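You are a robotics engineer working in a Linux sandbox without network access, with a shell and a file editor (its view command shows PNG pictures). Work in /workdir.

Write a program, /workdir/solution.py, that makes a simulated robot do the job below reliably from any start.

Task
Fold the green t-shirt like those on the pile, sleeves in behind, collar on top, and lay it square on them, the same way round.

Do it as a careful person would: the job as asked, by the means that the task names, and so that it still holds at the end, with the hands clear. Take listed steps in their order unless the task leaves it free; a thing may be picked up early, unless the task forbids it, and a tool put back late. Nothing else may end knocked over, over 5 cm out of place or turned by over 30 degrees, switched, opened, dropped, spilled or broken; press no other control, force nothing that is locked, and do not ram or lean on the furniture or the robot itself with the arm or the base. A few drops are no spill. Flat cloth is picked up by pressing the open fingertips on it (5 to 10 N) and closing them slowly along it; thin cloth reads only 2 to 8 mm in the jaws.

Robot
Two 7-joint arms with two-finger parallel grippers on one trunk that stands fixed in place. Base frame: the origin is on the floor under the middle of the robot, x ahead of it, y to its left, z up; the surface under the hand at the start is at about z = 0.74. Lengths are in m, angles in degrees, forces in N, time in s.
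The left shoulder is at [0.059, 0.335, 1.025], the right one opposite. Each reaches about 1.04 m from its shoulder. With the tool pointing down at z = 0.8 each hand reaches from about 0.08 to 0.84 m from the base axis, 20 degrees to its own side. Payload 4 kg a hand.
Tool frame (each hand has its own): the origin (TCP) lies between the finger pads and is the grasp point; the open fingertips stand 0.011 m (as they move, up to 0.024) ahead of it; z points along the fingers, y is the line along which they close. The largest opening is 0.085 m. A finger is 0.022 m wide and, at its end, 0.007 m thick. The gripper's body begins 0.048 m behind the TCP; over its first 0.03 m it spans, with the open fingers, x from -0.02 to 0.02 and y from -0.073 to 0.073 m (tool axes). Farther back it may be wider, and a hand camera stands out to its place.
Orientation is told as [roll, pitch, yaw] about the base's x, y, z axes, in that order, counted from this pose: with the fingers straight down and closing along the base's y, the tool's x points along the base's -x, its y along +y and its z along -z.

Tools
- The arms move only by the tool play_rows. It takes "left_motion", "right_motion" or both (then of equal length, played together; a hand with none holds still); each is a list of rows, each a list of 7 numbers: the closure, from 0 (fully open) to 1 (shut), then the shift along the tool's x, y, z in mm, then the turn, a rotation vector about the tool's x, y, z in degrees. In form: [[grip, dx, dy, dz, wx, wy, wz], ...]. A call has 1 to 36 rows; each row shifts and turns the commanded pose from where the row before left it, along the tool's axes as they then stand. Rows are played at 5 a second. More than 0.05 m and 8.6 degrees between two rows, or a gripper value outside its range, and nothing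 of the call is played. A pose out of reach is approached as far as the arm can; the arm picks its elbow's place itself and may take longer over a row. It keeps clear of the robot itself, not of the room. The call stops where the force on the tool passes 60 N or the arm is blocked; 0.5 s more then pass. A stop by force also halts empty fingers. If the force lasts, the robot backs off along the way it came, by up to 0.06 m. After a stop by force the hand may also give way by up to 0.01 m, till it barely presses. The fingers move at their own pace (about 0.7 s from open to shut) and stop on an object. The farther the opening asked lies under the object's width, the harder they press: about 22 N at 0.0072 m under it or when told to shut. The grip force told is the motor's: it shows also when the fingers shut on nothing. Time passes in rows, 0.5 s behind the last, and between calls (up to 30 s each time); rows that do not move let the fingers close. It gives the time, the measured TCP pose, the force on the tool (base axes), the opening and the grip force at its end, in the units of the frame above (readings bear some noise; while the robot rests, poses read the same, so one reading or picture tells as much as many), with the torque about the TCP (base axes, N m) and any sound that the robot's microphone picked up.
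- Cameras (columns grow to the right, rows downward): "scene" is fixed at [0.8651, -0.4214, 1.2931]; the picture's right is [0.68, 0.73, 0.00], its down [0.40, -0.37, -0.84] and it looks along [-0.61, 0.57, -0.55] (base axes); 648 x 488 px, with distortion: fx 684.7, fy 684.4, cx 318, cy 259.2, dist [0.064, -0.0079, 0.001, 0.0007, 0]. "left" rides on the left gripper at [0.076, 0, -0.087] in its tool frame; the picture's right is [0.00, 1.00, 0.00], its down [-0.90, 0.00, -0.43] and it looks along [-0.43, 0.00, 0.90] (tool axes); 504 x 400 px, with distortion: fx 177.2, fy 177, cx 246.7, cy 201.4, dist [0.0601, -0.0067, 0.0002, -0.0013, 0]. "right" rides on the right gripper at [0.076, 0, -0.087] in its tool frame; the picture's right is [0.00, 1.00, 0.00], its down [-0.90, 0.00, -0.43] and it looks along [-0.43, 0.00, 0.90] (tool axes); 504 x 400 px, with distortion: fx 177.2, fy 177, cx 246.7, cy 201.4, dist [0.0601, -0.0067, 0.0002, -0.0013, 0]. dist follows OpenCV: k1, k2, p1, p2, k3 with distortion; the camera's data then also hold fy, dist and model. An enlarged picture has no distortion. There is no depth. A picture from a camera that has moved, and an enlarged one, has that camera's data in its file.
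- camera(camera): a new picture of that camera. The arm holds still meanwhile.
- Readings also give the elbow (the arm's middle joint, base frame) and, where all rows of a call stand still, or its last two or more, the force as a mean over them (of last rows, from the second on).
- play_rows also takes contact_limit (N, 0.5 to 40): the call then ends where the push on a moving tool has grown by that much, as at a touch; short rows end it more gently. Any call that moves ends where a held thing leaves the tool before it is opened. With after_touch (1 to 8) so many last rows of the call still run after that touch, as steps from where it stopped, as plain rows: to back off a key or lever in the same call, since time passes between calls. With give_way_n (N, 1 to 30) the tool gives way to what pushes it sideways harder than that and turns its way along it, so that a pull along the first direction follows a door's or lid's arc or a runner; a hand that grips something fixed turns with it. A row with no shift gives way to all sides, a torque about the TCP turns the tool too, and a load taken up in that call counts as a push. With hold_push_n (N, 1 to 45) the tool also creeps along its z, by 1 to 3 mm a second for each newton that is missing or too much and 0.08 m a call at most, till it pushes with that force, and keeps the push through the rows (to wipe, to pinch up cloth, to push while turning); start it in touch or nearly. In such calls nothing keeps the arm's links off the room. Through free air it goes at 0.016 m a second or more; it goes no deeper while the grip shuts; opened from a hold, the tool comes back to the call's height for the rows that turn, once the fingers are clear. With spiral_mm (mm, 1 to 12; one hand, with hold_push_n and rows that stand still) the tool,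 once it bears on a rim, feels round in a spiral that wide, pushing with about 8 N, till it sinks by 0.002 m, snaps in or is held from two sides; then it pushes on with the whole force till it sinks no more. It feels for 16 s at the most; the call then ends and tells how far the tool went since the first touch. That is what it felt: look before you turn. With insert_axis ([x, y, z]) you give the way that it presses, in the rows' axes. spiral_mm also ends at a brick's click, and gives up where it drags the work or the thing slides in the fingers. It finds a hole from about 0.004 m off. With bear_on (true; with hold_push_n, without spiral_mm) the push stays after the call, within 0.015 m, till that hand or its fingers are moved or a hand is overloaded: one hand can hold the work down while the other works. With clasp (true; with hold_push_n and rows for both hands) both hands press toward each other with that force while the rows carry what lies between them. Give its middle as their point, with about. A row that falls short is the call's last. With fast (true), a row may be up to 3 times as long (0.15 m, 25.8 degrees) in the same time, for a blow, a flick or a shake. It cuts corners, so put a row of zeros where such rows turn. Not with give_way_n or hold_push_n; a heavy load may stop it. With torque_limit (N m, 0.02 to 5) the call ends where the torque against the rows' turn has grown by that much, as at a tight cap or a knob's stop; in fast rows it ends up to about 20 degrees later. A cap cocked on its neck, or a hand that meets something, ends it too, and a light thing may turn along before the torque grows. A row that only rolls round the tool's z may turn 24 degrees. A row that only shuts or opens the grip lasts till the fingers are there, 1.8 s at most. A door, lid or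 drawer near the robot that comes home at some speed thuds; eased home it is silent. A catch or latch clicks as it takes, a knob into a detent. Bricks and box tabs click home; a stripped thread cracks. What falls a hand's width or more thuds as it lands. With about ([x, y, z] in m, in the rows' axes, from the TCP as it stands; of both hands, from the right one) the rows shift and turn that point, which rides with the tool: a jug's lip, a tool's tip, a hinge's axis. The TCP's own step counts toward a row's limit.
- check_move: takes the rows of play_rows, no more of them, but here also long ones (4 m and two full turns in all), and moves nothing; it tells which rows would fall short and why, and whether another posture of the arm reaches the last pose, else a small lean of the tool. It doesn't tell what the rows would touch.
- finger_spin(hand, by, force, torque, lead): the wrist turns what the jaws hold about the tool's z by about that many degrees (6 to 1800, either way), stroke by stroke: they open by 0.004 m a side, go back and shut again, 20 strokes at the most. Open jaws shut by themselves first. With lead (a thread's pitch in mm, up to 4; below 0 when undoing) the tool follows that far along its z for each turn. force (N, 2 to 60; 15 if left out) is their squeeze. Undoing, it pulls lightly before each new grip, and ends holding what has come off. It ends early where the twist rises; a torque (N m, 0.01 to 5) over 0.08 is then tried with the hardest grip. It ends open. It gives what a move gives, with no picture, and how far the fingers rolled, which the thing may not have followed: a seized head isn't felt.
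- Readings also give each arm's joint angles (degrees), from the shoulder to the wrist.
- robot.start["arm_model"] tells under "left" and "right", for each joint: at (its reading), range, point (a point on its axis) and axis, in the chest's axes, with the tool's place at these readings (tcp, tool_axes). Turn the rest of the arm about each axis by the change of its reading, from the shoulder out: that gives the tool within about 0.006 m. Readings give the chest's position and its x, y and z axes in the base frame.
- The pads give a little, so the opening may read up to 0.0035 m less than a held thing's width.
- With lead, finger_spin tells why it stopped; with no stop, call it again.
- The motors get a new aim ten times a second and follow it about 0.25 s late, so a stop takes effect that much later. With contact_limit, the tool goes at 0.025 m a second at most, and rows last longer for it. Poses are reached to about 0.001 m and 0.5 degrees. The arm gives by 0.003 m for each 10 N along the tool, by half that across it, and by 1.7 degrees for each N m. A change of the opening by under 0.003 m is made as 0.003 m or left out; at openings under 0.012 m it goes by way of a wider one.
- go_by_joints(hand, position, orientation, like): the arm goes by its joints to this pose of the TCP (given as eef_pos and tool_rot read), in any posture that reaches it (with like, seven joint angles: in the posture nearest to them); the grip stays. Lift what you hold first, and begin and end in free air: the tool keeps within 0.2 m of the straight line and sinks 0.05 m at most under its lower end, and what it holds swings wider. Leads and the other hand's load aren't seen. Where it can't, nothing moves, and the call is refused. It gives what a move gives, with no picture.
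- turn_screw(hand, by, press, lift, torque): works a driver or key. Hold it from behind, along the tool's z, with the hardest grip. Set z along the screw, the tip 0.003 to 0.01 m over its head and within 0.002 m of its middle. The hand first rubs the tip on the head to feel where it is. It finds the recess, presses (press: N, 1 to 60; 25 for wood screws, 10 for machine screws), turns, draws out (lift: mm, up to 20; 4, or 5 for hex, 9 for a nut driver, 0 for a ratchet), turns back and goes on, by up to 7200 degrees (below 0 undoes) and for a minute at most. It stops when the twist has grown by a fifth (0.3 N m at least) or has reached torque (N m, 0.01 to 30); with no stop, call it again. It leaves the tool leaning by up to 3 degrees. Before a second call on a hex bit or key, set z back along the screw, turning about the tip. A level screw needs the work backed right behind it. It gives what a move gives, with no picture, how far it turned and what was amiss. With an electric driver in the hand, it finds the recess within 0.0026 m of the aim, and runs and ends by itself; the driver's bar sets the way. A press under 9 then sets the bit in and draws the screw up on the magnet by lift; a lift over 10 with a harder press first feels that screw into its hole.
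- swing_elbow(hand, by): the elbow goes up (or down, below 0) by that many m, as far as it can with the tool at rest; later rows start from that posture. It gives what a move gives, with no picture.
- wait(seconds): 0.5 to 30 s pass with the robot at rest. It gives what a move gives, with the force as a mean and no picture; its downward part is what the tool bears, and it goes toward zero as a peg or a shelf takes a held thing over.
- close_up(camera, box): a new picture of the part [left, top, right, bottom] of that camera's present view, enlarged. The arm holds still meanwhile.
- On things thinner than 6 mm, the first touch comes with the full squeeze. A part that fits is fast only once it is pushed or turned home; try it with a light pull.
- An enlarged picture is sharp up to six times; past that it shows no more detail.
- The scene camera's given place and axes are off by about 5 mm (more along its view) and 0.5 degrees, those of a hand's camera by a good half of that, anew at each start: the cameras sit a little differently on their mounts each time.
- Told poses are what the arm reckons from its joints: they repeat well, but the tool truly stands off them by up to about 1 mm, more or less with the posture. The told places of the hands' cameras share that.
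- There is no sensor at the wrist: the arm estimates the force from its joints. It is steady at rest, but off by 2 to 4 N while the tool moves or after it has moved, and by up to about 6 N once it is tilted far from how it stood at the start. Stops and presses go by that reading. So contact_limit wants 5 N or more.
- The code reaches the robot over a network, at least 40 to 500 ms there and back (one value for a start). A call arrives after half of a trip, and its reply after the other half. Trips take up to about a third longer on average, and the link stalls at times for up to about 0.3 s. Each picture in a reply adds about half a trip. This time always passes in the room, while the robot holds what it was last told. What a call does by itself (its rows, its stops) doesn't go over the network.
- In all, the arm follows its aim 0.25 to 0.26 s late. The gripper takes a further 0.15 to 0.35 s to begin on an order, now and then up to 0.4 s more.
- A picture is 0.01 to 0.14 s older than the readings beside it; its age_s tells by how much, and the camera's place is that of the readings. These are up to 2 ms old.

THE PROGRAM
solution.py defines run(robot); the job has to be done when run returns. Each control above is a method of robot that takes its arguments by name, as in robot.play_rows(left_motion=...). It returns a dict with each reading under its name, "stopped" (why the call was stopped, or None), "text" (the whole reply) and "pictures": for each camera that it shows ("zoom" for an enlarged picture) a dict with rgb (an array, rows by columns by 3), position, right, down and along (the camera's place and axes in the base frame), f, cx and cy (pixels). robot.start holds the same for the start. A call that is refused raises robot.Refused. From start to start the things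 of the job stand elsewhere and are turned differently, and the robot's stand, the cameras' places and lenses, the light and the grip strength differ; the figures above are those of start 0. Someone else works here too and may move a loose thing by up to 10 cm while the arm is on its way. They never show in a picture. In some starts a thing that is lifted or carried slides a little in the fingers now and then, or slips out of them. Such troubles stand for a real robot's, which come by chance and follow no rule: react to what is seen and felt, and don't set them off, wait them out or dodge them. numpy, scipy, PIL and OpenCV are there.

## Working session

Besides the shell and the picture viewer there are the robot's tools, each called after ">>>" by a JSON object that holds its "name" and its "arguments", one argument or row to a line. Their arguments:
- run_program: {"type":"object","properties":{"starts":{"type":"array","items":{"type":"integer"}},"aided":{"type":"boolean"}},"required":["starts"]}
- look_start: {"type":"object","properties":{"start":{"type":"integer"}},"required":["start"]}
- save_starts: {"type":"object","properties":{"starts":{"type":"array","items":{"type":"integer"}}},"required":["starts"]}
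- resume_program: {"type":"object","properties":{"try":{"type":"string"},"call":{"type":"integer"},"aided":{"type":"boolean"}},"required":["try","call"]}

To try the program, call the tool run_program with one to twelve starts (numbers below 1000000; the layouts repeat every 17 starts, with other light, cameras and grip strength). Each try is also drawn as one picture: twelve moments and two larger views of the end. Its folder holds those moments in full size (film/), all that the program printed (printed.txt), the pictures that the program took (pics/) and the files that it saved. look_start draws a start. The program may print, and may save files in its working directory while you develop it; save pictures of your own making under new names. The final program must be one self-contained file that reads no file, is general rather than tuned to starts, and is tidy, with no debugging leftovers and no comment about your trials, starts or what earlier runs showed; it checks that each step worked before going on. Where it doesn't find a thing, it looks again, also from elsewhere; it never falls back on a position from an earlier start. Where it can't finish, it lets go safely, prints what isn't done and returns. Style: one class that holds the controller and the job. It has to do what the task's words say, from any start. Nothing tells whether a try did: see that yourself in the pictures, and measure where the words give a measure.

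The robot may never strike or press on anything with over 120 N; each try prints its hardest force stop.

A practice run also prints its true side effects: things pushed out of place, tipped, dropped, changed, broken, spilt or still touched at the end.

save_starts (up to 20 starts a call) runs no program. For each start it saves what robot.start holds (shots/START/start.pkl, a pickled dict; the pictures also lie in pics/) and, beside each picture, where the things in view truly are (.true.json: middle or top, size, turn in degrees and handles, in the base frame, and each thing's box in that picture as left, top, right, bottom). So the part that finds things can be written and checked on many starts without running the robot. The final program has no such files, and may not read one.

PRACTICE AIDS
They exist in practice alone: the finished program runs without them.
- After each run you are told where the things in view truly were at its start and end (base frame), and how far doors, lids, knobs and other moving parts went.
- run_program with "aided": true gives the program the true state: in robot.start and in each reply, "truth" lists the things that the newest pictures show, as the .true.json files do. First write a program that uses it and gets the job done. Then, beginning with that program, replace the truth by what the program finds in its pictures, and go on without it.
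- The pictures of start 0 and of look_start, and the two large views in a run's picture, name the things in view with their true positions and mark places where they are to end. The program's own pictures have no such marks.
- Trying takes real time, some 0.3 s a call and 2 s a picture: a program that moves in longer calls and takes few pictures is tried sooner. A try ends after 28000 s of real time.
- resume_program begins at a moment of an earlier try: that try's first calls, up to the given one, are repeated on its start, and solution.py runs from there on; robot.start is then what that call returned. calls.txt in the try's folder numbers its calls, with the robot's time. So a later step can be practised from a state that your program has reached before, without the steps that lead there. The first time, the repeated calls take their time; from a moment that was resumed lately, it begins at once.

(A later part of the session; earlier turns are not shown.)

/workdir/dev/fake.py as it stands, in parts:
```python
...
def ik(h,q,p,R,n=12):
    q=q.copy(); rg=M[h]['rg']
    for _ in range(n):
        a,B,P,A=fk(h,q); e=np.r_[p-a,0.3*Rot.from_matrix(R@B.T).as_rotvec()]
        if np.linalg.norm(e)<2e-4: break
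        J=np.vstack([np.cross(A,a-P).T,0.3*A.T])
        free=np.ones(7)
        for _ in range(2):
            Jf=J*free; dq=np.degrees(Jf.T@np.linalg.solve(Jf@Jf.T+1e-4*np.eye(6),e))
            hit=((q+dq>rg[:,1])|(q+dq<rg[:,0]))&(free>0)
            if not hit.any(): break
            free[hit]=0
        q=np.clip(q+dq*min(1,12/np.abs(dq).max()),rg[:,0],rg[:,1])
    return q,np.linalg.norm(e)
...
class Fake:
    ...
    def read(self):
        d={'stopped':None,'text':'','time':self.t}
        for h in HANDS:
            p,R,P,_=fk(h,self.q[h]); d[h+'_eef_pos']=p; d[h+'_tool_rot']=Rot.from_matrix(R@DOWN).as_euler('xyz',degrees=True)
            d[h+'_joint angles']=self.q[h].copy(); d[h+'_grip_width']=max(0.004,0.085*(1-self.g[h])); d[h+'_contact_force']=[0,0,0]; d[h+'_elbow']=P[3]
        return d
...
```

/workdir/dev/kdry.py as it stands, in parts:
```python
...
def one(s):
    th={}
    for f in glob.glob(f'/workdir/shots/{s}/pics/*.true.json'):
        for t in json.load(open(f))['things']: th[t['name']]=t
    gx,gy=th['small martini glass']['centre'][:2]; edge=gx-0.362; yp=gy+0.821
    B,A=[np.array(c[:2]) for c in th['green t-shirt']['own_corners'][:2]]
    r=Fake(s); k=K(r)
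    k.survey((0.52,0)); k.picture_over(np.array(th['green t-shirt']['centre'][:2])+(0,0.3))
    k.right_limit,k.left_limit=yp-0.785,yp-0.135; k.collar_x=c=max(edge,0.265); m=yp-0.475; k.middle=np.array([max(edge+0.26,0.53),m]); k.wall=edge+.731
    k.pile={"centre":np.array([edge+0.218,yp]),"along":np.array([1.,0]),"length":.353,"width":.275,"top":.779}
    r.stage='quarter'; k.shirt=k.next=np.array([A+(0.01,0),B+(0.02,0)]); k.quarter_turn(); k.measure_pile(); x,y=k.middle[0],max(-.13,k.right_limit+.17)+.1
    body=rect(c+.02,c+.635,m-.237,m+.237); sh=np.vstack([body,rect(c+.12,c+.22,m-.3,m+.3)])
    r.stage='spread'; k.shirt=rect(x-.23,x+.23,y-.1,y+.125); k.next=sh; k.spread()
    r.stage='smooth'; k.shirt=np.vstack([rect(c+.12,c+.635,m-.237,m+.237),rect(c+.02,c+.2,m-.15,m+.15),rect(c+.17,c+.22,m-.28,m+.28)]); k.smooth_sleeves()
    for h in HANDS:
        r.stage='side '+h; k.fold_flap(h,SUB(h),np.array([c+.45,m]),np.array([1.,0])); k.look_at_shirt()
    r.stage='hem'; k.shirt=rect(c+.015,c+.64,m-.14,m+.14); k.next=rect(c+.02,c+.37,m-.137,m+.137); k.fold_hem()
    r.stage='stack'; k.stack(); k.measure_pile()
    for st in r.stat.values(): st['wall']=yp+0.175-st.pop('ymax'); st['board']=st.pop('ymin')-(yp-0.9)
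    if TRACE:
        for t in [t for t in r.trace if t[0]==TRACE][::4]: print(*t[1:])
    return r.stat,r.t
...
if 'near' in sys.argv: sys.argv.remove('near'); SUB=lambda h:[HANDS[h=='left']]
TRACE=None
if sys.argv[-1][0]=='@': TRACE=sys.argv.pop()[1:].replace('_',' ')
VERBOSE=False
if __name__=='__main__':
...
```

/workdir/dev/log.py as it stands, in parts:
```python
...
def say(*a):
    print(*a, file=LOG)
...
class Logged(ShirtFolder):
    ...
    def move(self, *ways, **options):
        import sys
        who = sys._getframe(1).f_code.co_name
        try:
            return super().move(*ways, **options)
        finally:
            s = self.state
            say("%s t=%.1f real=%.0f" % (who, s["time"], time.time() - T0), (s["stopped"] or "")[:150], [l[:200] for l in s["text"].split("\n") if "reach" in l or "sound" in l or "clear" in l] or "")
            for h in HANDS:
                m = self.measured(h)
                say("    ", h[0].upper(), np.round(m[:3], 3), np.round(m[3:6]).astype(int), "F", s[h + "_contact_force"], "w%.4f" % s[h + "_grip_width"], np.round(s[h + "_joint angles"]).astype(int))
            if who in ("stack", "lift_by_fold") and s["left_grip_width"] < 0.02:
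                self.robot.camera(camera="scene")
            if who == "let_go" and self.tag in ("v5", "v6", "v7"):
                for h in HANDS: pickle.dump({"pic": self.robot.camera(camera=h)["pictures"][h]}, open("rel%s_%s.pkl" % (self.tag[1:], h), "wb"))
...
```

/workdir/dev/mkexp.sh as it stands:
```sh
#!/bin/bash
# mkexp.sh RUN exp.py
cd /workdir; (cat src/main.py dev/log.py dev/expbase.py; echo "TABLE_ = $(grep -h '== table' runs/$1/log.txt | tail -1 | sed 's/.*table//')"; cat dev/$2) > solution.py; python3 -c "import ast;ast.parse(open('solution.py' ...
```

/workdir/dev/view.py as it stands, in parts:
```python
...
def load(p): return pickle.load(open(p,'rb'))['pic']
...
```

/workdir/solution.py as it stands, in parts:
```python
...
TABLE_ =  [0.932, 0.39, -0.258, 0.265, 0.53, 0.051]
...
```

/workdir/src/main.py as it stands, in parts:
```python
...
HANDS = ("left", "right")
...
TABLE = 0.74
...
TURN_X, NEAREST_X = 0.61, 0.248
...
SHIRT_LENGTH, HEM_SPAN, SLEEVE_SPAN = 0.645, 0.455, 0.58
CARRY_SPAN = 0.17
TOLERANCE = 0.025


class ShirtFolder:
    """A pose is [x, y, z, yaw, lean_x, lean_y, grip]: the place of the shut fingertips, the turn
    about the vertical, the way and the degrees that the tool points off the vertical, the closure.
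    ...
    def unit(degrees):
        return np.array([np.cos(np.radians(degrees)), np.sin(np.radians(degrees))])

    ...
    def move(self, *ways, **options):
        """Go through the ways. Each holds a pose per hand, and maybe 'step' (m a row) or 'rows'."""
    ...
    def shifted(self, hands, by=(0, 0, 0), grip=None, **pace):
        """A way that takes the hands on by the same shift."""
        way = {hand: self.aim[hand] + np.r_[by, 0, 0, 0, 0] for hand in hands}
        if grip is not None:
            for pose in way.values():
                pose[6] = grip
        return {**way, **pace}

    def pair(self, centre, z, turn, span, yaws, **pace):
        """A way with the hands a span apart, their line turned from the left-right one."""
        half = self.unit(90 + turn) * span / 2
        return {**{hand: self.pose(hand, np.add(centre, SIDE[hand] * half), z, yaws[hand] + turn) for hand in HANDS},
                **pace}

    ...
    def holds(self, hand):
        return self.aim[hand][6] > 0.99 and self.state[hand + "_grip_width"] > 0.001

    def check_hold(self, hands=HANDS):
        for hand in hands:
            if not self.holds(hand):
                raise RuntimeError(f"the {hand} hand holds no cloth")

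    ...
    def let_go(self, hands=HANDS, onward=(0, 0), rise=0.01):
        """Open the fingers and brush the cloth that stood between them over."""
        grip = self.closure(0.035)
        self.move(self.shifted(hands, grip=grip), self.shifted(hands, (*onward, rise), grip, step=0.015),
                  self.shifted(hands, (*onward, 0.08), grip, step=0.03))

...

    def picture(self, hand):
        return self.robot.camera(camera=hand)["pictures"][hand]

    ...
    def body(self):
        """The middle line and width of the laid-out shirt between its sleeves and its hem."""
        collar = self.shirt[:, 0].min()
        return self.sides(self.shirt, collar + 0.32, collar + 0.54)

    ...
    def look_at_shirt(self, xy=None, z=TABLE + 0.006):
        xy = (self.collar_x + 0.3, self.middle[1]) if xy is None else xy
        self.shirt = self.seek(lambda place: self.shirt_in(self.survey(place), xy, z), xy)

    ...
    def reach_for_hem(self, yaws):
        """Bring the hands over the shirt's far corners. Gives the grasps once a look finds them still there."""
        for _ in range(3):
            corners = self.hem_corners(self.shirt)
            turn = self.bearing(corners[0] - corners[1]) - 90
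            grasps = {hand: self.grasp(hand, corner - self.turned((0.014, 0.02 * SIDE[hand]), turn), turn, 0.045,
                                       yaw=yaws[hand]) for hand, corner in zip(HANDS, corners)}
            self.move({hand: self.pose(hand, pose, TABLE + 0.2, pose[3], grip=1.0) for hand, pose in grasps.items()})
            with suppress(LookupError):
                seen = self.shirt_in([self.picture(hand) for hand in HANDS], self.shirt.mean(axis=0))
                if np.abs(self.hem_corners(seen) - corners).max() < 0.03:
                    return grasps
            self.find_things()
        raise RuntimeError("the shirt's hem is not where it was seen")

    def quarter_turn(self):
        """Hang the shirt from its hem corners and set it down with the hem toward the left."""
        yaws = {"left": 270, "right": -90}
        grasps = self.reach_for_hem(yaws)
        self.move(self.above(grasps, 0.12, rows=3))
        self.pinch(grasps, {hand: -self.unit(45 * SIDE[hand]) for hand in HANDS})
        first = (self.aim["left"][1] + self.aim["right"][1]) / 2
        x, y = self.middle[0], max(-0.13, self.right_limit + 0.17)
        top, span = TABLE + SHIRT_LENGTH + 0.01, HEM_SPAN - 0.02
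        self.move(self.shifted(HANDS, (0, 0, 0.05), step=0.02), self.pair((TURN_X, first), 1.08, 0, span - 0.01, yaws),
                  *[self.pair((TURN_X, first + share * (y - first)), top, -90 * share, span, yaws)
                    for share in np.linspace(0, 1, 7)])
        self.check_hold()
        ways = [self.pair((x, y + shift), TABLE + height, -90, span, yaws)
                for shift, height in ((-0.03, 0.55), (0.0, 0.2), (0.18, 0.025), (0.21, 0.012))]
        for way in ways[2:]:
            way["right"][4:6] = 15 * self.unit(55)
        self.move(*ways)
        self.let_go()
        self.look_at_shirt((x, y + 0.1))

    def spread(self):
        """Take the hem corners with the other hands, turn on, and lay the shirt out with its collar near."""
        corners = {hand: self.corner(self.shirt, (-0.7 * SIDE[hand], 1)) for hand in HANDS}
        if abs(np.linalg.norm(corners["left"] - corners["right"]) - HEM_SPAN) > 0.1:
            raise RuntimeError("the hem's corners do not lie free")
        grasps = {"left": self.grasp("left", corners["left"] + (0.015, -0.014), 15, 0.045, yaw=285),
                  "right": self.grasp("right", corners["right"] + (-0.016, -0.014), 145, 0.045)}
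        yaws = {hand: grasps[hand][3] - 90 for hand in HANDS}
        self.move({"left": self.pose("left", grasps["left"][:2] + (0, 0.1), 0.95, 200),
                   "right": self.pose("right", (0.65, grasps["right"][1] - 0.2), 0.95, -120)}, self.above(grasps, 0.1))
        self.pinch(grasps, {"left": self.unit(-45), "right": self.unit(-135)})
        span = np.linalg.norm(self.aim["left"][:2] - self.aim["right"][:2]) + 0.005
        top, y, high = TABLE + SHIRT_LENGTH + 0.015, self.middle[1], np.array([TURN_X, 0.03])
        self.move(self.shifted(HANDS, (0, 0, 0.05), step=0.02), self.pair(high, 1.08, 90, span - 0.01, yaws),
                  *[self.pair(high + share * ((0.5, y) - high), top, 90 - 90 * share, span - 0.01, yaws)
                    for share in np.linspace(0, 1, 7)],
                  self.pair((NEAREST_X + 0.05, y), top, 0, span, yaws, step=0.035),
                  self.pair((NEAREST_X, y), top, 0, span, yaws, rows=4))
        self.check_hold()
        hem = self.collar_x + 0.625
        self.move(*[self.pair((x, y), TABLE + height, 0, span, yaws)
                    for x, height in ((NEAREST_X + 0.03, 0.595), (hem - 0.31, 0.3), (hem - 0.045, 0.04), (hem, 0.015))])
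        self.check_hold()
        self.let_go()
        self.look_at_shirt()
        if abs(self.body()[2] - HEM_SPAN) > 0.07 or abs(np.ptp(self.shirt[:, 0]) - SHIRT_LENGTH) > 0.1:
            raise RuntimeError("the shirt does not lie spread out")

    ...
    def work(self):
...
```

View /workdir/pics/t.png

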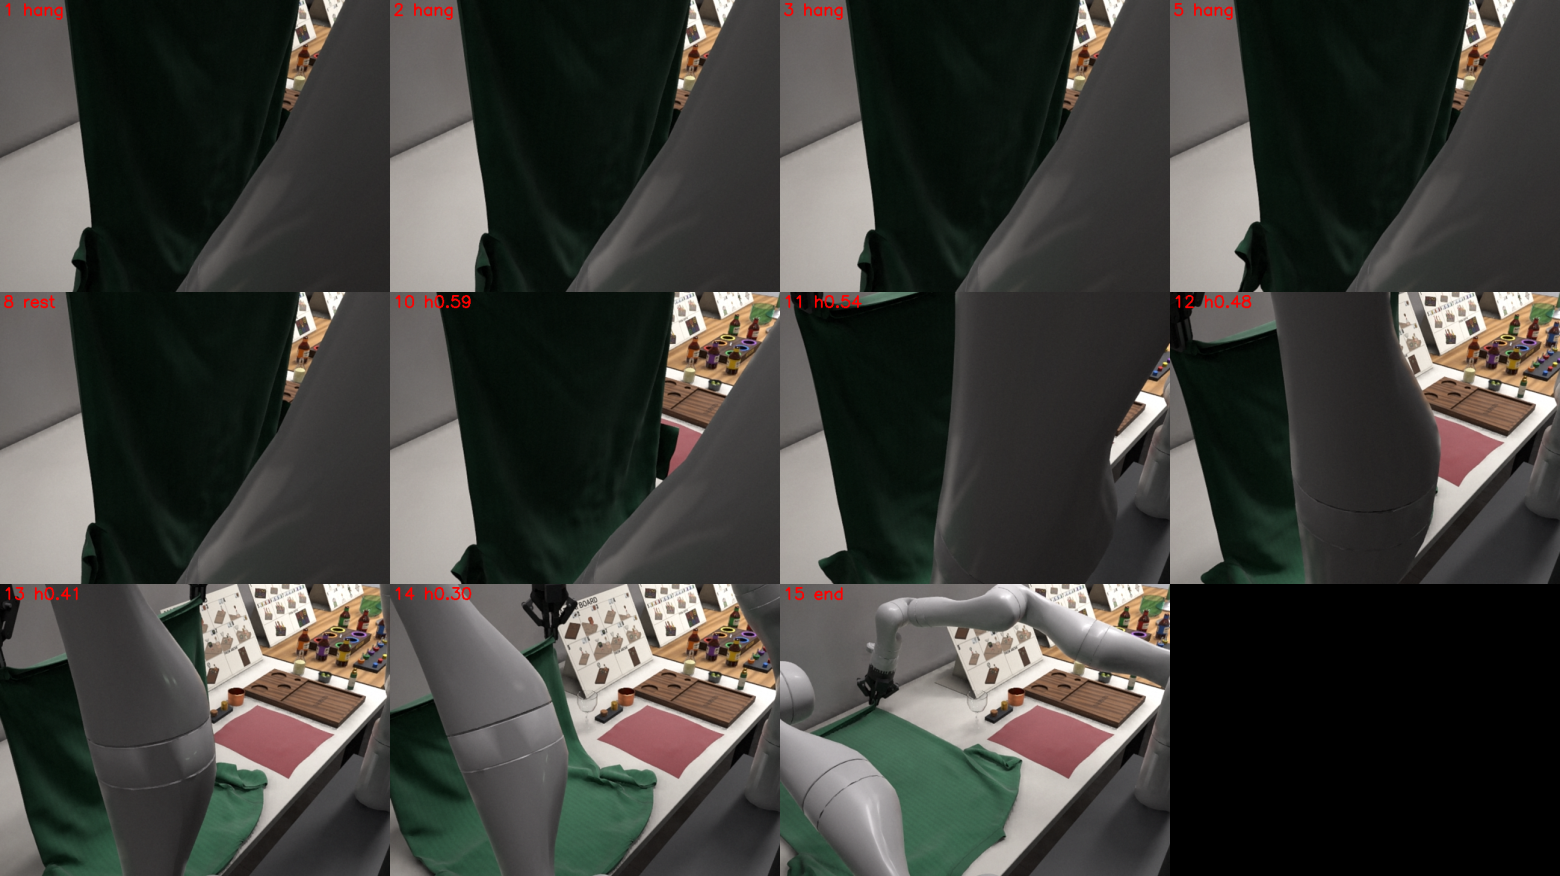

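```bash
cd /workdir && cat > dev/expbase.py <<'E'

class Exp(Logged):
    n = 0
    def setup(self, table):
        self.wall, self.left_limit, self.right_limit, self.collar_x, *m = table; self.middle = np.array(m)
    def snap(self, label="", keep=False):
        self.n += 1
        r = self.robot.camera(camera="scene")
        tr = r.get("truth") or []
        t = {t["name"]: t for t in (tr["things"] if isinstance(tr, dict) else tr)}.get("green t-shirt")
        if t:
            a = self.aim["left"][:2] - self.aim["right"][:2]; a /= np.linalg.norm(a); n = np.array([a[1], -a[0]])
            c = (self.aim["left"][:2] + self.aim["right"][:2]) / 2; nk = np.array(t["neck"])
            f = lambda p, s: "f%+4d v%4d z%4d" % (1000 * (p[:2] - nk[:2]) @ n, 1000 * s * (p[:2] - nk[:2]) @ a, 1000 * (p[2] - TABLE))
            say("snap %2d %-8s" % (self.n, label), "L", f(np.array(t["own_corners"][3]), 1), "| R", f(np.array(t["own_corners"][2]), -1), "| neck f%+4d l%+4d z%4d x%4d" % (1000 * (nk[:2] - c) @ n, 1000 * (nk[:2] - c) @ a, 1000 * (nk[2] - TABLE), 1000 * nk[0]))
        if keep:
            im = np.ascontiguousarray(np.asarray(r["pictures"]["scene"]["rgb"])[..., ::-1])
            cv2.putText(im, "%d %s" % (self.n, label), (5, 25), 0, 0.9, (0, 0, 255), 2)
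            cv2.imwrite("snap%02d.png" % self.n, im)
E
cat > dev/e21.py <<'E'
def run(robot):
    k = Exp(robot); k.setup(TABLE_)
    yaws = {h: k.aim[h][3] - 90 for h in HANDS}
    span = np.linalg.norm(k.aim["left"][:2] - k.aim["right"][:2]) + 0.005
    top, y, high = TABLE + SHIRT_LENGTH + 0.015, k.middle[1], np.array([TURN_X, 0.03])
    k.snap("heap")
    k.move(k.shifted(HANDS, (0, 0, 0.05), step=0.02), k.pair(high, 1.08, 90, span - 0.01, yaws)); k.snap("h.34")
    for h in (.48, .56):
        k.move(k.pair(high, TABLE + h, 90, span - 0.01, yaws)); k.snap("h%.2f" % h)
    k.move(k.pair(high, top, 90, span - 0.01, yaws, step=0.025)); k.snap("top"); k.snap("top"); k.snap("top")
    sm = (1 - np.cos(np.linspace(0, np.pi, 25))) / 2
    k.move(*[k.pair(high + s * ((0.5, y) - high), top, 90 - 90 * s, span - 0.01, yaws) for s in sm]); k.snap("turned"); k.snap("turned"); k.snap("turned")
    sm = (1 - np.cos(np.linspace(0, np.pi, 16))) / 2
    k.move(*[k.pair((0.5 + s * (NEAREST_X - 0.5), y), top, 0, span, yaws) for s in sm]); k.snap("near"); k.snap("near"); k.snap("near")
    hem = k.collar_x + 0.625
    k.move(*[k.pair((x, y), TABLE + h, 0, span, yaws) for x, h in ((NEAREST_X + 0.03, 0.595), (hem - 0.31, 0.3), (hem - 0.045, 0.04), (hem, 0.015))]); k.snap("laid")
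    k.move(*[k.pair((x, y), TABLE + h, 0, span, yaws) for x, h in ((hem - 0.045, 0.06), (hem - 0.29, 0.33), (0.42, 0.55), (0.36, top - TABLE))]); k.snap("again"); k.snap("again")
    k.move(k.pair((NEAREST_X, y), top, 0, span, yaws, step=0.015)); k.snap("near"); k.snap("near")
    for x, h in ((NEAREST_X + 0.01, 0.6), (NEAREST_X + .02, .5), (0.42, .5)):
        k.move(k.pair((x, y), TABLE + h, 0, span, yaws, step=0.03)); k.snap("%.2f %.2f" % (x, h))
    k.move(*[k.pair((x, y), TABLE + h, 0, span, yaws) for x, h in ((hem - 0.28, 0.3), (hem - 0.045, 0.04), (hem, 0.015))]); k.snap("laid")
    k.let_go(); k.tag = "v4"; k.look_at_shirt()
E
dev/mkexp.sh 024_start82 e21.py
```

```text
(no output)
```

>>> {"name": "resume_program", "arguments": {
  "try": "024_start82",
  "call": 26,
  "aided": true
}}

```text
start 82: the program ran to its end; ended at 134 s after 39 calls; force stops 0; side effects: none; picture: runs/026_start82/film.png
truly, at the start (base frame, m): green t-shirt middle [0.414, 0.036, 0.753], its own corners (two of the hem, then the upper outer ends) [[0.634, -0.165, 0.742], [0.584, 0.253, 0.741], [0.26, 0.276, 0.75], [0.332, -0.208, 0.778]], the middle of its top edge [0.276, 0.031, 0.742], 45% lying open; folded green t-shirt middle [0.424, 0.526, 0.769], turned -89.0 degrees; small martini glass middle [0.567, -0.295, 0.796], turned 90.0 degrees; folded green t-shirt middle [0.441, 0.531, 0.749], turned -91.0 degrees; carafe stopper middle [0.56, -0.368, 0.758], turned 90.0 degrees; laundry basket middle [0.78, 0.54, 0.777], turned -90.0 degrees; napkin middle [0.378, -0.395, 0.74], its own corners [[0.245, -0.259, 0.741], [0.241, -0.519, 0.742], [0.504, -0.526, 0.741], [0.508, -0.266, 0.741]], 100% lying open; small holder middle [0.56,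 -0.396, 0.746], turned -90.0 degrees; atomiser cap middle [0.56, -0.422, 0.764], turned 90.0 degrees
truly, at the end (base frame, m): green t-shirt middle [0.572, 0.056, 0.744], its own corners (two of the hem, then the upper outer ends) [[0.866, 0.273, 0.756], [0.893, -0.17, 0.758], [0.379, -0.193, 0.741], [0.418, 0.291, 0.741]], the middle of its top edge [0.262, 0.066, 0.742], 88% lying open; small martini glass middle [0.567, -0.295, 0.796], turned 90.0 degrees
```

```bash
cd /workdir; grep snap runs/026_start82/log.txt
```

```text
snap  1 heap     L f -21 v 229 z   2 | R f -48 v 246 z   1 | neck f-241 l +32 z   5 x 498
snap  2 h.34     L f  +2 v 237 z   8 | R f -49 v 239 z   1 | neck f-128 l+104 z   4 x 505
snap  3 h0.48    L f +87 v 290 z  13 | R f  -8 v 250 z   1 | neck f-122 l +58 z   8 x 551
snap  4 h0.56    L f+142 v 246 z  24 | R f +84 v 275 z  23 | neck f-110 l +21 z   3 x 589
snap  5 top      L f +56 v 237 z 121 | R f +17 v 265 z 121 | neck f  -3 l +10 z  14 x 600
snap  6 top      L f +46 v 246 z 121 | R f  +7 v 263 z 120 | neck f  -4 l +11 z  13 x 599
snap  7 top      L f +49 v 243 z 121 | R f +11 v 262 z 120 | neck f  -3 l +10 z  13 x 600
snap  8 turned   L f +44 v 237 z 131 | R f  +9 v 270 z 117 | neck f  -2 l +25 z  14 x 498
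snap  9 turned   L f +41 v 236 z 130 | R f  +8 v 269 z 117 | neck f  -2 l +25 z  14 x 498
snap 10 turned   L f +48 v 234 z 131 | R f  +7 v 269 z 117 | neck f  -2 l +25 z  14 x 498
snap 11 near     L f +61 v 239 z 129 | R f +23 v 270 z 118 | neck f -13 l +21 z  17 x 234
snap 12 near     L f +67 v 237 z 130 | R f +26 v 268 z 118 | neck f -11 l +21 z  16 x 237
snap 13 near     L f +59 v 239 z 129 | R f +19 v 269 z 118 | neck f -14 l +22 z  17 x 233
snap 14 laid     L f+146 v 238 z   1 | R f+119 v 338 z   8 | neck f-622 l +23 z   2 x 268
snap 15 again    L f +68 v 232 z 133 | R f +53 v 257 z 112 | neck f  -9 l +23 z  14 x 351
snap 16 again    L f +61 v 222 z 133 | R f +52 v 246 z 112 | neck f  -3 l +23 z  14 x 357
snap 17 near     L f +75 v 224 z 133 | R f +64 v 250 z 113 | neck f -25 l +21 z  15 x 222
snap 18 near     L f +67 v 223 z 133 | R f +61 v 246 z 115 | neck f  -4 l +19 z  14 x 244
snap 19 0.26 0.60 L f +97 v 224 z  72 | R f +81 v 247 z  56 | neck f -42 l +15 z   2 x 216
snap 20 0.27 0.50 L f+116 v 226 z   1 | R f +80 v 254 z   1 | neck f -52 l +14 z   2 x 216
snap 21 0.42 0.50 L f+125 v 228 z   1 | R f +90 v 254 z   1 | neck f-204 l +14 z   2 x 216
snap 22 laid     L f+155 v 224 z   1 | R f+115 v 259 z   1 | neck f-628 l +15 z   2 x 262
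```

```bash
cd /workdir && cp src/main.py src/main_024.py && python3 - <<'E'
s=open('src/main.py').read()
def rep(a,b):
    global s
    assert s.count(a)==1,(a,s.count(a)); s=s.replace(a,b)
rep('''TOLERANCE = 0.025
''','''TOLERANCE = 0.025
V = dict(a=dict(room=0.17, least=-0.13, top=0.0, down=((-0.03, 0.55), (0.0, 0.2), (0.18, 0.025), (0.21, 0.012)), up=((0.0, 0.3), (-0.04, 0.5), (-0.04, 0.66))),
         b=dict(room=0.14, least=-0.22, top=0.19, down=((0.17, 0.6), (0.0, 0.42), (0.0, 0.33), (0.28, 0.025), (0.31, 0.012)), up=((0.04, 0.3), (0.0, 0.42), (0.0, 0.66))))
P = V["b"].copy()
''')
rep('''max(-0.13, self.right_limit + 0.17)''','''max(P["least"], self.right_limit + P["room"])''')
rep('''first + share * (y - first))''','''first + share * (y + P["top"] - first))''')
rep('''for shift, height in ((-0.03, 0.55), (0.0, 0.2), (0.18, 0.025), (0.21, 0.012))]
        for way in ways[2:]:''','''for shift, height in P["down"]]
        for way in ways[-2:]:''')
rep('''        self.look_at_shirt((x, y + 0.1))''','''        self.look_at_shirt((x, y + P["down"][-1][0] - 0.11))''')
rep('''        self.move(self.shifted(HANDS, (0, 0, 0.05), step=0.02), self.pair(high, 1.08, 90, span - 0.01, yaws),
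                  *[self.pair(high''','''        base = max(P["least"], self.right_limit + P["room"])
        self.move(self.shifted(HANDS, (0, 0, 0.05), step=0.02),
                  *[self.pair((TURN_X, base + shift), TABLE + height, 90, span - 0.01, yaws) for shift, height in P["up"]])
        self.check_hold()
        self.move(*[self.pair(high''')
open('src/main.py','w').write(s)
s=open('dev/kdry.py').read()
rep("x,y=k.middle[0],max(-.13,k.right_limit+.17)+.1","x,y=k.middle[0],max(P['least'],k.right_limit+P['room'])+P['down'][-1][0]-.11")
rep("TRACE=None\n","TRACE=None\nfor a in [a for a in sys.argv if a.startswith('V=')]: P.update(V[a[2:]]); sys.argv.remove(a)\n")
open('dev/kdry.py','w').write(s)
E
for v in a b; do python3 dev/kdry.py V=$v 7 12 2 16 | sed -n 2,3p; done
```

```text
quarter    err 0.000(2) clear 0.199(12) cam 0.200(7) q4 121(2) q6lo 11(2) q6hi 104(7) q7 113(7) q3 57(7) wall 0.166(7) low 0.092(7)
spread     err 0.000(7) clear 0.114(7) cam 0.254(16) q4 128(16) q6lo 19(16) q6hi 113(7) q7 160(16) q3 42(12) wall 0.083(7) low 0.117(16)
quarter    err 0.000(7) clear 0.155(16) cam 0.200(7) q4 121(2) q6lo 12(2) q6hi 103(7) q7 113(7) q3 48(7) wall 0.166(7) low 0.092(7)
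spread     err 0.000(7) clear 0.093(7) cam 0.254(16) q4 135(16) q6lo 14(16) q6hi 113(7) q7 162(2) q3 39(12) wall 0.083(7) low 0.117(2)
```

```bash
cd /workdir && python3 dev/kdry.py V=b 7 @spread | cut -c1-170 | head -34;  python3 dev/kdry.py V=b 16 @quarter | cut -c1-170 | sed -n 9,26p
```

```text
42.2 0.524 ([0.46, 0.31, 1.14], [12, 12, 12, 76, -2, 93, -4]) ([0.58, -0.2, 1.14], [10, 30, -7, 48, 4, 99, 70])
43.0 0.429 ([0.39, 0.23, 1.03], [23, 6, 7, 103, -1, 71, -30]) ([0.63, -0.14, 1.03], [17, 42, -4, 47, 2, 91, 49])
43.8 0.364 ([0.35, 0.17, 0.95], [32, 10, 4, 114, -1, 56, -63]) ([0.67, -0.07, 0.95], [21, 52, -2, 42, 0, 83, 37])
44.6 0.317 ([0.35, 0.13, 0.91], [39, 16, 7, 116, -3, 49, -97]) ([0.72, -0.0, 0.92], [23, 60, -4, 34, -3, 75, 34])
45.4 0.271 ([0.35, 0.1, 0.87], [48, 22, 13, 115, -7, 43, -128]) ([0.76, 0.07, 0.88], [24, 67, -5, 27, -6, 66, 31])
47.0 0.262 ([0.35, 0.09, 0.79], [47, 33, 11, 119, -12, 29, -132]) ([0.77, 0.08, 0.79], [25, 74, -6, 27, -7, 57, 32])
48.6 0.264 ([0.35, 0.09, 0.77], [46, 36, 10, 120, -14, 25, -131]) ([0.77, 0.08, 0.77], [25, 76, -6, 28, -7, 55, 33])
50.2 0.262 ([0.35, 0.09, 0.79], [47, 34, 11, 119, -13, 28, -132]) ([0.77, 0.08, 0.79], [25, 75, -6, 28, -7, 57, 32])
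51.0 0.229 ([0.36, 0.03, 0.87], [55, 28, 15, 106, -9, 48, -141]) ([0.78, 0.03, 0.88], [21, 67, -5, 28, -6, 65, 34])
51.8 0.154 ([0.38, -0.09, 0.98], [61, 33, 15, 74, -9, 75, -151]) ([0.8, -0.09, 0.98], [15, 58, -3, 27, -3, 75, 39])
52.6 0.103 ([0.4, -0.19, 1.1], [62, 42, 15, 34, -11, 98, -158]) ([0.81, -0.2, 1.1], [10, 49, -1, 27, 0, 77, 45])
53.4 0.132 ([0.39, -0.21, 1.26], [63, 31, 16, 29, -11, 93, -160]) ([0.81, -0.22, 1.26], [8, 38, -1, 26, 0, 73, 47])
54.2 0.178 ([0.39, -0.2, 1.42], [64, 21, 16, 29, -11, 81, -160]) ([0.8, -0.22, 1.41], [7, 30, -1, 27, 0, 62, 47])
55.8 0.242 ([0.39, -0.04, 1.42], [58, 13, 18, 31, -9, 100, -151]) ([0.8, -0.06, 1.41], [19, 34, -1, 26, 1, 54, 35])
56.6 0.309 ([0.38, 0.06, 1.42], [57, 2, 19, 42, -3, 100, -134]) ([0.78, -0.03, 1.41], [22, 33, 0, 28, -1, 54, 23])
57.4 0.378 ([0.38, 0.08, 1.42], [56, 0, 19, 45, 0, 100, -112]) ([0.74, -0.14, 1.41], [16, 27, 3, 27, -3, 69, 10])
58.2 0.427 ([0.4, 0.1, 1.42], [54, 1, 22, 44, -2, 100, -88]) ([0.67, -0.23, 1.42], [11, 22, 6, 26, -4, 85, -3])
59.0 0.46 ([0.44, 0.1, 1.42], [49, 6, 24, 39, -6, 99, -64]) ([0.58, -0.31, 1.42], [6, 16, 9, 27, -5, 99, -16])
59.8 0.468 ([0.49, 0.07, 1.42], [43, 13, 24, 31, -11, 99, -42]) ([0.49, -0.36, 1.42], [5, 3, 12, 41, -2, 100, -30])
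60.6 0.481 ([0.35, 0.08, 1.42], [59, -2, 17, 47, 1, 100, -56]) ([0.35, -0.36, 1.42], [7, -16, 6, 58, 5, 100, -33])
61.4 0.493 ([0.26, 0.08, 1.42], [64, -11, 7, 54, 4, 100, -69]) ([0.26, -0.36, 1.42], [5, -26, 1, 62, 9, 105, -34])
63.0 0.477 ([0.27, 0.08, 1.36], [63, -9, 9, 62, 3, 100, -68]) ([0.26, -0.36, 1.36], [6, -28, 3, 74, 8, 100, -35])
63.8 0.45 ([0.4, 0.07, 1.25], [54, 9, 23, 60, -5, 100, -48]) ([0.4, -0.37, 1.25], [8, -2, 13, 71, 0, 100, -29])
64.6 0.435 ([0.53, 0.07, 1.14], [40, 31, 25, 48, -13, 100, -37]) ([0.53, -0.37, 1.14], [5, 22, 15, 62, -6, 97, -26])
65.4 0.432 ([0.65, 0.07, 1.04], [30, 51, 24, 30, -19, 100, -33]) ([0.65, -0.37, 1.04], [2, 41, 15, 49, -10, 91, -26])
66.2 0.444 ([0.76, 0.07, 0.92], [25, 62, 23, 29, -21, 79, -29]) ([0.77, -0.37, 0.92], [0, 62, 14, 27, -13, 88, -29])
67.0 0.453 ([0.87, 0.07, 0.8], [22, 74, 21, 29, -24, 52, -25]) ([0.88, -0.37, 0.8], [0, 73, 13, 28, -15, 60, -28])
68.6 0.457 ([0.92, 0.07, 0.78], [21, 78, 20, 28, -26, 41, -23]) ([0.92, -0.37, 0.79], [0, 75, 13, 28, -15, 50, -28])
70.2 0.455 ([0.9, 0.07, 0.87], [21, 70, 21, 29, -24, 50, -19]) ([0.9, -0.36, 0.87], [0, 68, 13, 27, -14, 59, -22])
71.0 0.443 ([0.83, 0.07, 0.95], [23, 62, 18, 28, -18, 67, 1]) ([0.83, -0.36, 0.95], [0, 61, 9, 27, -9, 76, 6])
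71.8 0.432 ([0.75, 0.06, 1.02], [25, 54, 16, 29, -14, 81, 23]) ([0.76, -0.36, 1.02], [-1, 54, 6, 27, -5, 91, 34])
72.6 0.422 ([0.68, 0.06, 1.09], [27, 47, 13, 28, -10, 93, 44]) ([0.68, -0.35, 1.09], [-2, 44, 2, 32, -1, 100, 63])
73.4 0.414 ([0.6, 0.05, 1.17], [30, 37, 10, 33, -7, 99, 65]) ([0.6, -0.35, 1.17], [-4, 29, -4, 45, 2, 99, 91])
spread     err 0.000(7) clear 0.093(7) cam 0.258(7) q4 120(7) q6lo 25(7) q6hi 113(7) q7 160(7) q3 25(7) wall 0.083(7) low 0.117(7)
22.9 0.412 ([0.61, 0.29, 1.02], [13, 34, 17, 64, -10, 83, -88]) ([0.61, -0.12, 1.02], [17, 41, -9, 52, 6, 88, 66])
23.7 0.439 ([0.61, 0.3, 1.18], [11, 29, 18, 44, -10, 100, -88]) ([0.61, -0.13, 1.18], [17, 33, -9, 37, 6, 99, 68])
24.5 0.464 ([0.6, 0.3, 1.34], [11, 20, 19, 33, -11, 100, -89]) ([0.6, -0.13, 1.34], [16, 25, -9, 27, 6, 99, 69])
25.3 0.472 ([0.63, 0.3, 1.41], [10, 19, 18, 27, -11, 92, -80]) ([0.56, -0.13, 1.41], [17, 17, -9, 27, 5, 97, 58])
26.1 0.449 ([0.7, 0.27, 1.41], [10, 23, 15, 28, -11, 80, -62]) ([0.49, -0.11, 1.41], [21, 11, -8, 34, 3, 99, 32])
26.9 0.389 ([0.76, 0.22, 1.41], [13, 27, 12, 28, -10, 70, -46]) ([0.43, -0.07, 1.41], [28, 7, -9, 38, 2, 99, 4])
27.7 0.316 ([0.79, 0.15, 1.41], [16, 31, 9, 27, -8, 61, -31]) ([0.4, -0.01, 1.41], [36, 9, -11, 36, 3, 100, -25])
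28.5 0.235 ([0.81, 0.08, 1.4], [20, 33, 6, 27, -6, 54, -17]) ([0.38, 0.06, 1.41], [45, 14, -11, 30, 5, 99, -52])
30.1 0.238 ([0.73, 0.03, 1.33], [26, 33, 6, 28, -6, 71, -22]) ([0.31, 0.01, 1.33], [45, 6, -12, 51, 2, 100, -55])
30.9 0.241 ([0.73, -0.08, 1.21], [33, 43, 6, 28, -6, 68, -30]) ([0.31, -0.09, 1.21], [37, 3, -7, 73, 0, 100, -44])
31.7 0.233 ([0.74, -0.08, 1.06], [33, 52, 6, 29, -6, 70, -30]) ([0.31, -0.09, 1.06], [36, 5, -7, 98, 0, 75, -44])
32.5 0.215 ([0.74, 0.02, 0.94], [25, 60, 6, 29, -6, 78, -23]) ([0.31, 0.02, 0.94], [46, 18, -10, 106, 4, 48, -58])
33.3 0.19 ([0.75, 0.13, 0.82], [17, 70, 6, 28, -6, 81, -14]) ([0.31, 0.13, 0.82], [59, 37, -5, 104, 11, 26, -72])
34.9 0.168 ([0.75, 0.19, 0.79], [13, 70, 6, 34, -5, 77, -10]) ([0.31, 0.19, 0.79], [64, 44, -3, 96, 12, 25, -76])
36.5 0.176 ([0.73, 0.2, 0.88], [12, 61, 5, 35, -4, 84, -2]) ([0.33, 0.16, 0.88], [56, 35, -9, 93, 11, 40, -64])
37.3 0.262 ([0.66, 0.23, 0.99], [9, 44, -1, 52, 1, 84, 28]) ([0.4, 0.06, 0.99], [34, 27, -22, 86, 11, 61, -19])
38.1 0.33 ([0.58, 0.26, 1.09], [3, 31, -8, 56, 4, 93, 58]) ([0.48, -0.04, 1.09], [17, 27, -28, 66, 11, 86, 25])
39.7 0.405 ([0.53, 0.28, 1.17], [-2, 22, -13, 57, 5, 100, 80]) ([0.53, -0.12, 1.17], [11, 28, -28, 49, 14, 100, 57])
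```

```bash
cd /workdir && python3 - <<'E'
import re
s=open('src/main.py').read()
a=s.index('V = dict(a='); b=s.index('P = V["b"]')
s=s[:a]+'''V = dict(a=dict(room=0.17, least=-0.09, top=0.0, down=((-0.03, 0.55), (0.0, 0.2), (0.18, 0.025), (0.21, 0.012)), up=((0.0, 0.3), (-0.02, 0.5), (-0.02, 0.66))),
         b=dict(room=0.15, least=-0.11, top=0.15, down=((0.13, 0.6), (0.0, 0.46), (0.02, 0.2), (0.2, 0.025), (0.23, 0.012)), up=((0.03, 0.3), (0.0, 0.46), (0.0, 0.66))))
'''+s[b:]
s=s.replace('''        for _ in range(3):
            middle, along, _ = self.body()
            starts''','''        for _ in range(2):
            middle, along, _ = self.body()
            starts''')
open('src/main.py','w').write(s)
s=open('dev/log.py').read()
s=s.replace('''            if who in ("stack", "lift_by_fold")''','''            if who in ("quarter_turn", "spread") and self.holds("left") and self.holds("right"): self.snap(who)
            if who in ("stack", "lift_by_fold")''')
e=open('dev/expbase.py').read()
s=s.replace('''    def picture(self, hand):''','''    n = 0
'''+e[e.index('    def snap'):]+'''    def picture(self, hand):''')
s=s.replace('''def run(robot):
    Logged(robot).work()''','''def run(robot):
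    name = sorted(V)[int(robot.start["pictures"]["scene"]["f"] * 10) % len(V)]
    P.update(V[name]); say("variant", name)
    Logged(robot).work()''')
open('dev/log.py','w').write(s)
open('dev/expbase.py','w').write(e[:e.index('    def snap')])
E
for v in a b; do python3 dev/kdry.py V=$v 7 12 2 16 | sed -n 2,3p; done; cat src/main.py dev/log.py > solution.py
```

```text
quarter    err 0.000(7) clear 0.196(7) cam 0.200(7) q4 115(2) q6lo 15(16) q6hi 104(7) q7 113(7) q3 57(7) wall 0.166(7) low 0.092(7)
spread     err 0.000(7) clear 0.131(7) cam 0.254(16) q4 128(2) q6lo 19(2) q6hi 113(7) q7 159(16) q3 42(12) wall 0.085(7) low 0.117(16)
quarter    err 0.000(7) clear 0.195(7) cam 0.200(7) q4 115(2) q6lo 14(16) q6hi 103(7) q7 113(7) q3 47(7) wall 0.166(7) low 0.092(7)
spread     err 0.000(7) clear 0.134(7) cam 0.252(16) q4 128(2) q6lo 19(2) q6hi 113(7) q7 159(16) q3 43(12) wall 0.084(7) low 0.117(16)
```

```bash
cd /workdir && python3 -c "
import pickle; s=pickle.load(open('shots/0/start.pkl','rb')); print(s['arm_model']['left']['range'])"; python3 - <<'E'
s=open('/workdir/src/main.py').read()
a='''        self.move(self.shifted(HANDS, (0, 0, 0.05), step=0.02),
                  *[self.pair((TURN_X, base + shift), TABLE + height, 90, span - 0.01, yaws) for shift, height in P["up"]])
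'''
assert a in s
s=s.replace(a,'''        ways = [self.pair((TURN_X, base + shift), TABLE + height, 90, span - 0.01, yaws) for shift, height in P["up"]]
        for way in ways:
            way["left"][4:6] = 30 * self.unit(-70)
        self.move(self.shifted(HANDS, (0, 0, 0.05), step=0.02), *ways)
''')
open('/workdir/src/main.py','w').write(s)
E
for v in a b; do python3 dev/kdry.py V=$v 7 12 2 16 | sed -n 3p; done; python3 dev/kdry.py V=b 7 @spread | cut -c1-170 | sed -n 8,15p
```

```text
[[-175.0, 175.0], [-126.0, 126.0], [-175.0, 175.0], [2.0, 145.0], [-175.0, 175.0], [-117.0, 117.0], [-175.0, 175.0]]
spread     err 0.000(2) clear 0.199(7) cam 0.254(16) q4 128(2) q6lo 19(2) q6hi 113(7) q7 158(16) q3 32(12) wall 0.091(7) low 0.117(16)
spread     err 0.000(12) clear 0.199(7) cam 0.252(16) q4 128(2) q6lo 19(2) q6hi 113(7) q7 158(16) q3 34(16) wall 0.091(7) low 0.117(16)
50.0 0.275 ([0.35, 0.12, 0.8], [44, 30, 11, 122, -11, 29, -129]) ([0.77, 0.11, 0.81], [26, 74, -6, 27, -7, 55, 31])
50.8 0.287 ([0.37, 0.05, 0.91], [45, 18, 9, 114, -14, 40, -131]) ([0.79, 0.04, 0.91], [22, 64, -5, 28, -5, 64, 33])
51.6 0.259 ([0.39, -0.05, 1.03], [47, 12, 7, 102, -20, 45, -133]) ([0.81, -0.06, 1.03], [19, 55, -1, 28, -1, 71, 36])
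52.4 0.213 ([0.39, -0.09, 1.18], [50, 11, 7, 77, -16, 66, -145]) ([0.81, -0.11, 1.18], [16, 44, -1, 28, 0, 71, 38])
53.2 0.2 ([0.39, -0.1, 1.34], [49, 20, 9, 33, -17, 99, -153]) ([0.8, -0.12, 1.33], [16, 35, -1, 27, 0, 63, 39])
54.8 0.251 ([0.39, -0.03, 1.42], [47, 11, 10, 33, -14, 99, -149]) ([0.8, -0.05, 1.41], [20, 33, -1, 28, 0, 51, 34])
55.6 0.309 ([0.38, 0.06, 1.42], [50, 2, 11, 42, -2, 100, -135]) ([0.78, -0.03, 1.41], [22, 33, 0, 28, -1, 54, 23])
56.4 0.378 ([0.38, 0.08, 1.42], [48, 0, 12, 45, -1, 100, -112]) ([0.74, -0.14, 1.41], [16, 27, 3, 27, -3, 69, 10])
```

```bash
cd /workdir && sed -i 's/a=dict(room=0.17, least=-0.09/a=dict(room=0.17, least=-0.11/; s/(-0.02, 0.5), (-0.02, 0.66)/(-0.03, 0.5), (-0.03, 0.66)/; s/b=dict(room=0.15, least=-0.11/b=dict(room=0.15, least=-0.135/' src/main.py; for v in a b; do python3 dev/kdry.py V=$v 7 12 2 16 | sed -n 2,3p; done; cat src/main.py dev/log.py > solution.py
```

```text
quarter    err 0.000(7) clear 0.199(12) cam 0.200(7) q4 118(2) q6lo 14(2) q6hi 104(7) q7 113(7) q3 57(7) wall 0.166(7) low 0.092(7)
spread     err 0.000(2) clear 0.185(7) cam 0.254(16) q4 128(16) q6lo 19(16) q6hi 113(7) q7 159(16) q3 32(12) wall 0.089(7) low 0.117(16)
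quarter    err 0.000(7) clear 0.198(12) cam 0.200(7) q4 119(2) q6lo 12(2) q6hi 103(7) q7 113(7) q3 48(7) wall 0.166(7) low 0.092(7)
spread     err 0.000(12) clear 0.187(7) cam 0.252(16) q4 128(16) q6lo 19(16) q6hi 113(7) q7 158(16) q3 34(16) wall 0.088(7) low 0.117(16)
```

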